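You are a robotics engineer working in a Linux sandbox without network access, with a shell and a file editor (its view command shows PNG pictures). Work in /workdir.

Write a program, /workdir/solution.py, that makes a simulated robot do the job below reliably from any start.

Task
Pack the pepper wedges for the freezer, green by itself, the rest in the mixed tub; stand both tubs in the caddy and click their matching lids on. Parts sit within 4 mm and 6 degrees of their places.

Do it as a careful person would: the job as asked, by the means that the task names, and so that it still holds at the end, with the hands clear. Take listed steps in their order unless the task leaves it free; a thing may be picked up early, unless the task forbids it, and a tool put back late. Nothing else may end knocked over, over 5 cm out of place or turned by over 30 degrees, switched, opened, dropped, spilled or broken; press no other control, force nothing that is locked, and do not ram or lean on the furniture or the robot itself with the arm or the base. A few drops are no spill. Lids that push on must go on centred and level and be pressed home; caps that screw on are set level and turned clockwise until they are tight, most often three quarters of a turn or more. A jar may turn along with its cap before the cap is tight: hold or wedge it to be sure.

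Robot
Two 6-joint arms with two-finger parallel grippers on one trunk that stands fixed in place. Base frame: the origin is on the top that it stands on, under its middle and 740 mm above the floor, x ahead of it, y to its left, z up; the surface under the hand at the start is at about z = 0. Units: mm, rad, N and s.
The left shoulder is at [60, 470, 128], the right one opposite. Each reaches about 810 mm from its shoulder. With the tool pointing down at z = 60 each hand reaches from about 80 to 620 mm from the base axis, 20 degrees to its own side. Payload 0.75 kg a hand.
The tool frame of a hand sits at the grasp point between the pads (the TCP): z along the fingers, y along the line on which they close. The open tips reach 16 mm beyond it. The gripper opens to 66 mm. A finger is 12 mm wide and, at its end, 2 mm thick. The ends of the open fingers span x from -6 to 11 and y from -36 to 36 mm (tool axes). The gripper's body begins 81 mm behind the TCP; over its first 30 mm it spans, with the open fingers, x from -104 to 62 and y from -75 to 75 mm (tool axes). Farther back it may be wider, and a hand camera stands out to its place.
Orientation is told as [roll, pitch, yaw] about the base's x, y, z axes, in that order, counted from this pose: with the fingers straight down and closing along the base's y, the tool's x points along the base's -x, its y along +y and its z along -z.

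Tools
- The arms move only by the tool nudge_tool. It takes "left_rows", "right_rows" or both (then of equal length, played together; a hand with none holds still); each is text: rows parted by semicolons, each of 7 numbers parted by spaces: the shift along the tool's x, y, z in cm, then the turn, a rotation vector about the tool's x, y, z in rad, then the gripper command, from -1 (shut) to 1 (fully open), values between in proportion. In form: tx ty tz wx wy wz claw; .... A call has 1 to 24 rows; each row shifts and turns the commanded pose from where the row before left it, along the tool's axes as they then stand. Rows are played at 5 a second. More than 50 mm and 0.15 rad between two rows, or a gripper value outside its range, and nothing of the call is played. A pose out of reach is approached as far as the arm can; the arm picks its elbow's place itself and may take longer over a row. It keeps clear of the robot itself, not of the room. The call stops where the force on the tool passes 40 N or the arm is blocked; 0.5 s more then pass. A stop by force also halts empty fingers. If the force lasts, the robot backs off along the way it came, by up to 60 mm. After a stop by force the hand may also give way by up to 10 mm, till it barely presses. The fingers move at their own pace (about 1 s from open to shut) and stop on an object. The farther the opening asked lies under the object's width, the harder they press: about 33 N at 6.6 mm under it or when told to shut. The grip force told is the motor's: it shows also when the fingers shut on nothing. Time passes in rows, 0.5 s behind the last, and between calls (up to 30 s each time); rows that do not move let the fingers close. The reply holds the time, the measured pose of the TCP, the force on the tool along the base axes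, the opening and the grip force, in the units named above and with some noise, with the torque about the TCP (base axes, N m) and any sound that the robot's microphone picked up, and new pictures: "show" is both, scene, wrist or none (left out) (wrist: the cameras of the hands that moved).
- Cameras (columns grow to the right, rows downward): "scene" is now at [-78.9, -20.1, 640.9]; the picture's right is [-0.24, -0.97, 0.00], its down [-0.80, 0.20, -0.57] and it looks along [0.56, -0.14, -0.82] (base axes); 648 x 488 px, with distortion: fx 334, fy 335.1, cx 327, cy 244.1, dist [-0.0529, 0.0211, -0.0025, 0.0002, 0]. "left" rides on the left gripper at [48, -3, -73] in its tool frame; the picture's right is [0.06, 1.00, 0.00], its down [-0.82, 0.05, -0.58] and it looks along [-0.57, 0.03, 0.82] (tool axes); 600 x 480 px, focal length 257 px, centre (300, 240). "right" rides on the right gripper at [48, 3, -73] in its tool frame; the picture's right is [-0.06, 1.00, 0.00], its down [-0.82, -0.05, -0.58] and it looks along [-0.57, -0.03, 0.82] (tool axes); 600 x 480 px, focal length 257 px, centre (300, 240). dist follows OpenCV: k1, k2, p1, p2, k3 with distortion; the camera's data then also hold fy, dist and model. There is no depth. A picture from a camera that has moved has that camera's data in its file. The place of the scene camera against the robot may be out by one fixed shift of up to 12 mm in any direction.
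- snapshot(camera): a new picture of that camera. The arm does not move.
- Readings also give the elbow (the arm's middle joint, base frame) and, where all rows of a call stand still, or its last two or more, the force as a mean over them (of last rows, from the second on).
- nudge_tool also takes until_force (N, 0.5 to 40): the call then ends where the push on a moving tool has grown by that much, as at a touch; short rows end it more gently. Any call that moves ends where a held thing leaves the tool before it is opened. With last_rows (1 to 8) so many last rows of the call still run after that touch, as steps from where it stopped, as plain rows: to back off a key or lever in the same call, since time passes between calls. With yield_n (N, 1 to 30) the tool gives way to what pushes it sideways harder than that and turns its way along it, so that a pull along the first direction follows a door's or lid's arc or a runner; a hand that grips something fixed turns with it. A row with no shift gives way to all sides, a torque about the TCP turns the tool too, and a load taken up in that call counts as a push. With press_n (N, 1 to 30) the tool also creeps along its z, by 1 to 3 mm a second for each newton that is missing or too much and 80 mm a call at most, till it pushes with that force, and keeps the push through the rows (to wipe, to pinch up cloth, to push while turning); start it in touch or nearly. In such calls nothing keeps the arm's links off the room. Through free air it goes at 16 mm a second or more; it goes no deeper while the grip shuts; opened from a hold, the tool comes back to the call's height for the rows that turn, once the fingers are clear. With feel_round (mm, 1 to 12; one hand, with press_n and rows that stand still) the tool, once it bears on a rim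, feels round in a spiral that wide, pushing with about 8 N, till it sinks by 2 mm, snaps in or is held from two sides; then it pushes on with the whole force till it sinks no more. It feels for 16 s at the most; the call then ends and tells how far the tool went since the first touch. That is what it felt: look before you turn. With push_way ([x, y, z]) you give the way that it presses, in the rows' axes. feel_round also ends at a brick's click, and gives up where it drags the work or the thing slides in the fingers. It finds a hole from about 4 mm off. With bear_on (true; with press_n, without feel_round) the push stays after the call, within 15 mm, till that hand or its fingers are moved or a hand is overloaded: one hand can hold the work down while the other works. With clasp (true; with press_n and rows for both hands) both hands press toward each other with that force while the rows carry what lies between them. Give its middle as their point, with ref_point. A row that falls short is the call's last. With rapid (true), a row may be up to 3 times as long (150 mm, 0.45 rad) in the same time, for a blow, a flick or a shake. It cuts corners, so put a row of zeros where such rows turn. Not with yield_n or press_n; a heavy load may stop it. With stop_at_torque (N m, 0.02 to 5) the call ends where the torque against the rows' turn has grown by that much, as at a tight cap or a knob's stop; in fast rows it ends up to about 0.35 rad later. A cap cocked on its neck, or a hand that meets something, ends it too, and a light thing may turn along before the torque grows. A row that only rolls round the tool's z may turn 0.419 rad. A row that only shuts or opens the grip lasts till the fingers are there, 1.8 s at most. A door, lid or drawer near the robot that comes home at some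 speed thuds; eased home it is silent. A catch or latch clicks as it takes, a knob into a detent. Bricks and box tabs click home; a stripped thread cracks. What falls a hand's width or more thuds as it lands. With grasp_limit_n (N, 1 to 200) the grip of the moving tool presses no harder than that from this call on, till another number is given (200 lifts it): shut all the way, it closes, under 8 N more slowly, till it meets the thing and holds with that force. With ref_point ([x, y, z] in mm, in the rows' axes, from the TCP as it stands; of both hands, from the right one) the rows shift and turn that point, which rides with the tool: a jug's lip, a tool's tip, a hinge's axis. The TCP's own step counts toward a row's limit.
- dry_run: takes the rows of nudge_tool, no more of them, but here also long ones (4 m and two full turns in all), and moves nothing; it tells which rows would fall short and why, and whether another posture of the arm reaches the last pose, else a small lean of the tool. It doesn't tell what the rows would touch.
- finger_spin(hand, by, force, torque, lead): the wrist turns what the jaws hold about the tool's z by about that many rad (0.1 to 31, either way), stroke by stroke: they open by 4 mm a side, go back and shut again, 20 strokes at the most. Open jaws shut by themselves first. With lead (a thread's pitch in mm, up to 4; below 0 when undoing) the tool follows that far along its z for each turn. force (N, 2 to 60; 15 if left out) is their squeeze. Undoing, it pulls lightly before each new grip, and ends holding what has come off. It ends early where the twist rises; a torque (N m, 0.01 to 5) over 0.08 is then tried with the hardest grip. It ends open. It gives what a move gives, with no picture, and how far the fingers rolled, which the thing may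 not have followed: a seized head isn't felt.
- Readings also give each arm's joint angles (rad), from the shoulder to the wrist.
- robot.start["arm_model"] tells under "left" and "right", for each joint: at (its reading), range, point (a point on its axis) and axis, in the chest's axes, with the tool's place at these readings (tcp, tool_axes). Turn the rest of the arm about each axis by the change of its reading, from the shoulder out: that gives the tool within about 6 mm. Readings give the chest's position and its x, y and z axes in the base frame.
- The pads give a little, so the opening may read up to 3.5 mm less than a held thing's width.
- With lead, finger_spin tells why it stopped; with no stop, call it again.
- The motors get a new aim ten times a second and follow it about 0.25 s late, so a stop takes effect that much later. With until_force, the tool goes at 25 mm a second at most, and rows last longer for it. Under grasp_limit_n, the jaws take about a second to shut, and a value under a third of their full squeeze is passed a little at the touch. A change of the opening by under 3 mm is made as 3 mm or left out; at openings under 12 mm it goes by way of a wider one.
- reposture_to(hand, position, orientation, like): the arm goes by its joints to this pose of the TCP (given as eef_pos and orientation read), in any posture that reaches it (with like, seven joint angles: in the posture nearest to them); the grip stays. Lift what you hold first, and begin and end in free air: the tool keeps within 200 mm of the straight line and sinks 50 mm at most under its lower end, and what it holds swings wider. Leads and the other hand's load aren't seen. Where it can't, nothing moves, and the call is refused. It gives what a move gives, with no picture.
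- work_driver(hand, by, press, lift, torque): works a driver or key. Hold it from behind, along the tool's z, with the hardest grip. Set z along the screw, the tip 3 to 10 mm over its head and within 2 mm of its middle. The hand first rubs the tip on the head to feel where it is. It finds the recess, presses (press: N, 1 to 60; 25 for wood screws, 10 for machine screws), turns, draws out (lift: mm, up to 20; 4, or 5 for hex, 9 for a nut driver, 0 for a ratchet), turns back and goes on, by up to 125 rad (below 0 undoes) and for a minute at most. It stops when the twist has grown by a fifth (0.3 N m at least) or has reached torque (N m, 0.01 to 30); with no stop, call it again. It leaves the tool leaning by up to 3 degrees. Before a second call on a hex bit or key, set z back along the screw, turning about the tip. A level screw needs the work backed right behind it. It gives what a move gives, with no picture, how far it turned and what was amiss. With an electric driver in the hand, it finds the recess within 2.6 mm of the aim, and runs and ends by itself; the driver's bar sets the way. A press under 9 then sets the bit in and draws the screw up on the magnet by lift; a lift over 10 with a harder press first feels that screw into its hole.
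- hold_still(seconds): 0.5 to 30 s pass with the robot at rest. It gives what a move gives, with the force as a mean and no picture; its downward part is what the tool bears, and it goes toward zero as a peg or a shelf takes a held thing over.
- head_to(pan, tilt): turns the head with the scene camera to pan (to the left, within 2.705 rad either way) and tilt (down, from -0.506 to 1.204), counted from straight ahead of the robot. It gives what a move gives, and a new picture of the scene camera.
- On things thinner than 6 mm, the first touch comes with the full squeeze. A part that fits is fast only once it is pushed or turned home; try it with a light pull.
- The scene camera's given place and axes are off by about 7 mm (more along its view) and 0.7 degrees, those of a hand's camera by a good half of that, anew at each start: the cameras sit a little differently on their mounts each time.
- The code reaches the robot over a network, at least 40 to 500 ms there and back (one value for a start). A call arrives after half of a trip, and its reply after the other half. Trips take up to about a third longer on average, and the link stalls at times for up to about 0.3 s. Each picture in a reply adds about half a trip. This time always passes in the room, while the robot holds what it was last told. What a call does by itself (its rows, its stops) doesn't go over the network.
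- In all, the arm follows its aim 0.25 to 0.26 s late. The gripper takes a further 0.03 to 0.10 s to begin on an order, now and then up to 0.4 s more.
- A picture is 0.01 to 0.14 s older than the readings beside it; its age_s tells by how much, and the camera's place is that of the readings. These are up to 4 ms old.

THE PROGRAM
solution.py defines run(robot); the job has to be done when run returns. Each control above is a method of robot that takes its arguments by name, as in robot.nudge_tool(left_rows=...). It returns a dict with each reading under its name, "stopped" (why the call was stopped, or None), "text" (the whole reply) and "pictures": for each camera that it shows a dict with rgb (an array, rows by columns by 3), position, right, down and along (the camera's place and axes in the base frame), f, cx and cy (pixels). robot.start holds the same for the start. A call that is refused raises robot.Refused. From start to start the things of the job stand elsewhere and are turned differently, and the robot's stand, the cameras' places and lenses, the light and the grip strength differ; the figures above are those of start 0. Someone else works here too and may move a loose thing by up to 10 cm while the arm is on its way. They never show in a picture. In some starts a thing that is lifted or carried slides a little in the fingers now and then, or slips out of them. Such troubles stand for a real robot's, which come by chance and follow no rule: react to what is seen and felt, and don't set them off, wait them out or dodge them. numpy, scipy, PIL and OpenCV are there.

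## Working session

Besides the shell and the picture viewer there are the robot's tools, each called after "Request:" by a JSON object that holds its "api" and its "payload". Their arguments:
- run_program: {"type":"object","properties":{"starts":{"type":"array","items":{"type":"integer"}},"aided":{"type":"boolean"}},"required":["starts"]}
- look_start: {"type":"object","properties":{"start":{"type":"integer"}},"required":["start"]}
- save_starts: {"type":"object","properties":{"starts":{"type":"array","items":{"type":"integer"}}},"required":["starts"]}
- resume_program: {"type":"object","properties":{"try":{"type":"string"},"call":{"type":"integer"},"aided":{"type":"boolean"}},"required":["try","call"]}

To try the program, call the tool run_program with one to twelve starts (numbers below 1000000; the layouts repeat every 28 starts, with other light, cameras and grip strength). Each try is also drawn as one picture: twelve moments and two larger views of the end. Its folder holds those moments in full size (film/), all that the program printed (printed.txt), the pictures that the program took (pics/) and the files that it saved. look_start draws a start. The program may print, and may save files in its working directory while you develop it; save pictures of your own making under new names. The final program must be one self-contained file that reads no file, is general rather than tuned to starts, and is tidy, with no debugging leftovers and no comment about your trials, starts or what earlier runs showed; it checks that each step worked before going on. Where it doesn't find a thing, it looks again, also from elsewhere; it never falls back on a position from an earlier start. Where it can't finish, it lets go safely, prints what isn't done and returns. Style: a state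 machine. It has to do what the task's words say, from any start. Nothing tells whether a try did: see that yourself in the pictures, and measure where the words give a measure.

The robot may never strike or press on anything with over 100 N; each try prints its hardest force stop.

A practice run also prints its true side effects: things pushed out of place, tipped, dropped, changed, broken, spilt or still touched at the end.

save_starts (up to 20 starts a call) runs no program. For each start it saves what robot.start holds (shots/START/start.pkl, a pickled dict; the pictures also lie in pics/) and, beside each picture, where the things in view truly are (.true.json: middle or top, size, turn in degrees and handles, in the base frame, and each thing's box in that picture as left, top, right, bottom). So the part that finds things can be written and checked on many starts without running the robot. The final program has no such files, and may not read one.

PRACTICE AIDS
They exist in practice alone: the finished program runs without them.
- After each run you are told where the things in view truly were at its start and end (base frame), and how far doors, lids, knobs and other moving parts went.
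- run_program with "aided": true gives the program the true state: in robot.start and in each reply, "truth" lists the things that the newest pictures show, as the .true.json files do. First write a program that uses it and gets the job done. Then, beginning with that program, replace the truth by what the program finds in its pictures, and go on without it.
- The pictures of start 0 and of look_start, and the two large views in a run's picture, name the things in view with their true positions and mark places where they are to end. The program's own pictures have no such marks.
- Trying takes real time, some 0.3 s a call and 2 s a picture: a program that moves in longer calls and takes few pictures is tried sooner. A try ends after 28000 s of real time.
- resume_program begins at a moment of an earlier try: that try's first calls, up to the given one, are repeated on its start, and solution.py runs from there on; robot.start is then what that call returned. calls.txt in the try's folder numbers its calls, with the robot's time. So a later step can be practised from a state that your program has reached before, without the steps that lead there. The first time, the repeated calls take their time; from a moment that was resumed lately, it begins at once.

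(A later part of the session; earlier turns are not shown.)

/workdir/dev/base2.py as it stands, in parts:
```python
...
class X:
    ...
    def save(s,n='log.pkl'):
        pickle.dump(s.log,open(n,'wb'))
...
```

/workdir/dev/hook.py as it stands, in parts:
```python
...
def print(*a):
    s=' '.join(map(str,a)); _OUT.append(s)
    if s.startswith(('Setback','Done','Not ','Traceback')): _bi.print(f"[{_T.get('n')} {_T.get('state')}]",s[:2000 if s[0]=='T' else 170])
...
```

View /workdir/tmp/verify.png

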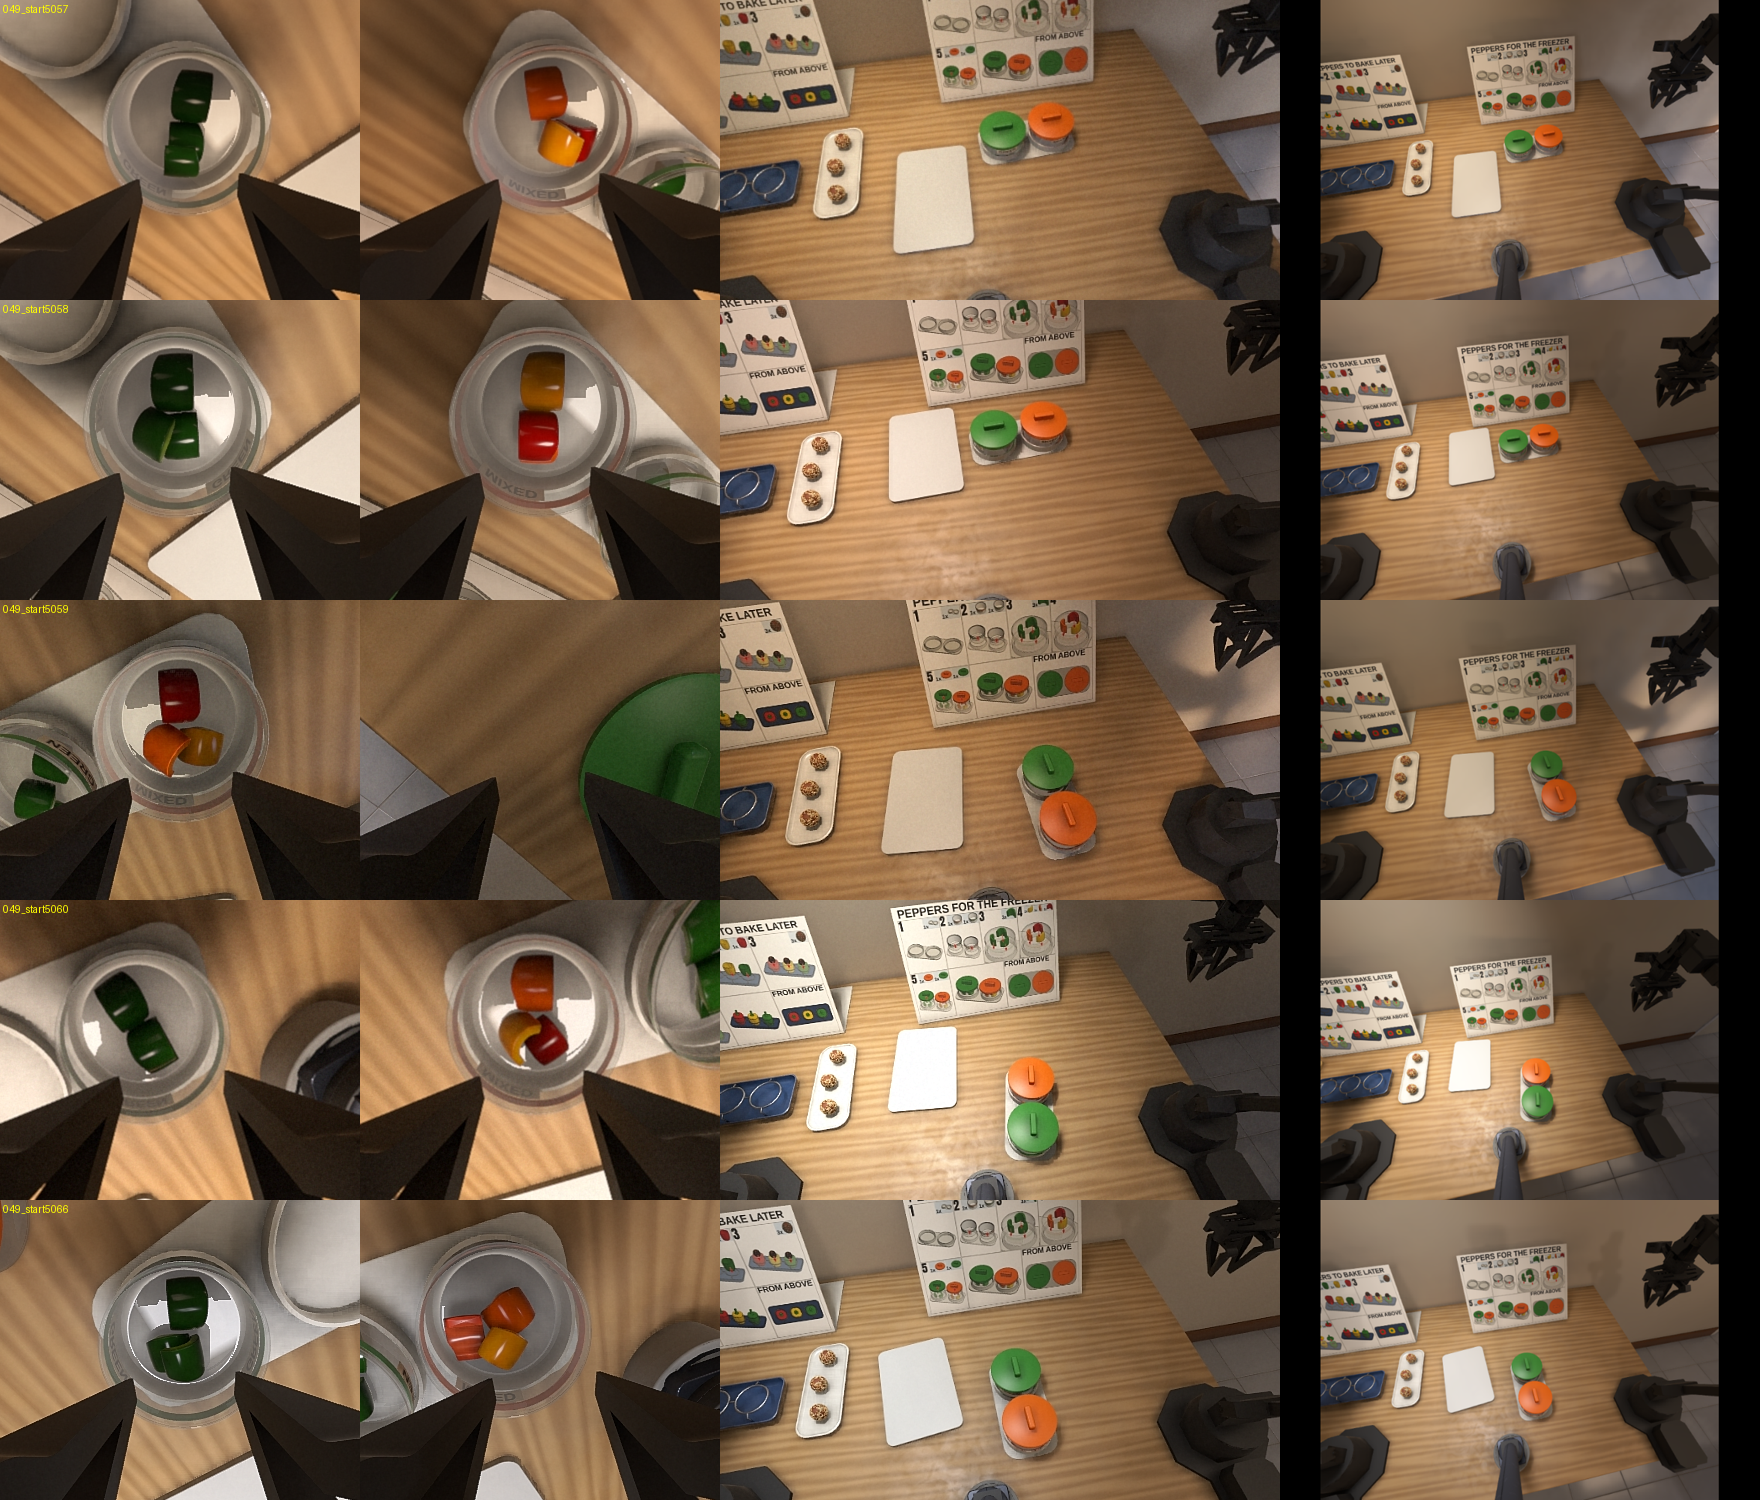

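```bash
cd /workdir && python3 - <<'E'
import glob, numpy as np
from PIL import Image, ImageDraw
rows=[]
for s in (5059,5060):
    row=[]
    for f in sorted(glob.glob(f'runs/049_start{s}/pics/*right*.png')):
        im=Image.open(f).convert('RGB').crop((190,40,410,260)); a=np.asarray(im).astype(float)
        g=(a[...,1]>1.3*a[...,0]+2)&(a[...,1]>1.3*a[...,2]+2)
        if 2600<g.sum()<14000:
            im=Image.fromarray((255*(a/255)**0.55).astype(np.uint8)).resize((160,160)); ImageDraw.Draw(im).text((2,2),f'{s} '+f.split('/')[-1][:3],fill=(255,0,0)); row.append(im)
    rows.append(row[-10:])
W=Image.new('RGB',(1600,320))
for r,row in enumerate(rows):
    for c,i in enumerate(row): W.paste(i,(160*c,160*r))
W.save('tmp/green.png')
T={5080:((342,-128,-8),(398,-137,172),(285,-122,171)),5053:((325,-103,-15),(270,-89,-14),(380,-120,-14)),5054:((324,-97,178),(380,-102,-3),(267,-93,179)),
5055:((323,-172,-95),(328,-116,85),(317,-230,86)),5056:((275,-105,-161),(329,-87,-160),(222,-125,-160)),5057:((378,-153,-89),(375,-96,91),(380,-210,-88)),
5058:((385,-126,-89),(383,-70,-89),(388,-185,90)),5059:((195,-166,3),(253,-165,-178),(138,-171,3)),5060:((168,-124,168),(111,-114,168),(223,-137,169)),5066:((198,-97,-179),(255,-96,180),(140,-99,-179))}
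for s,(c,*ts) in T.items():
    u=np.array([np.cos(np.radians(c[2])),np.sin(np.radians(c[2]))]); Ws=[np.array(c[:2])+k*57*u for k in(-1,1)]
    print(s,[float(round(min(np.linalg.norm(w-t[:2]) for w in Ws),1)) for t in ts],[(t[2]-c[2]+90)%180-90 for t in ts])
E
cmp solution.py tmp/solution_v10.py && echo same; grep -n -i "truth\|open(\|pickle\|start [0-9]\|trial\|debug" solution.py
```

```text
5080 [1.2, 2.0] [0, -1]
5053 [0.8, 2.2] [1, 1]
5054 [3.2, 2.0] [-1, 1]
5055 [0.8, 1.6] [0, 1]
5056 [0.6, 1.7] [1, 1]
5057 [2.0, 1.0] [0, 1]
5058 [1.4, 2.8] [0, -1]
5059 [2.3, 2.0] [-1, 0]
5060 [2.2, 1.4] [0, 1]
5066 [0.0, 1.4] [-1, 0]
same
```

View /workdir/tmp/green.png

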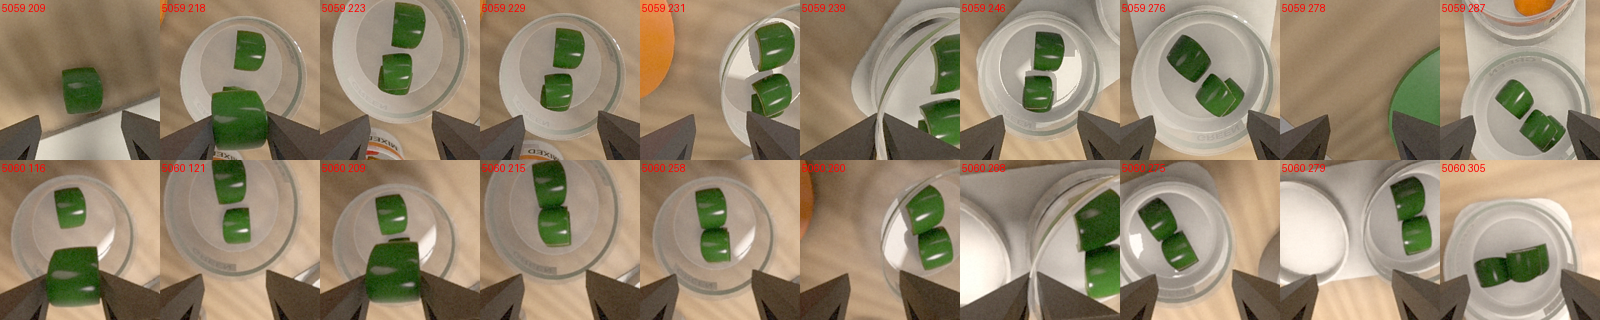

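```bash
cd /workdir && cmp solution.py tmp/solution_v10.py && echo "identical to v10" && python3 -m py_compile solution.py && echo compiles && wc -l solution.py && grep -nE "truth|open\(|pickle|imwrite|\.save\(|np\.load|json|start [0-9]|TODO|DEBUG|debug" solution.py | head -20; grep -nE "^(import|from) " solution.py; grep -n "^def run" solution.py
```

```text
identical to v10
compiles
1895 solution.py
2:import copy
3:import itertools
5:import cv2
6:import numpy as np
7:from numpy.linalg import norm
8:from scipy.optimize import least_squares
9:from scipy.spatial.transform import Rotation
1894:def run(robot):
```

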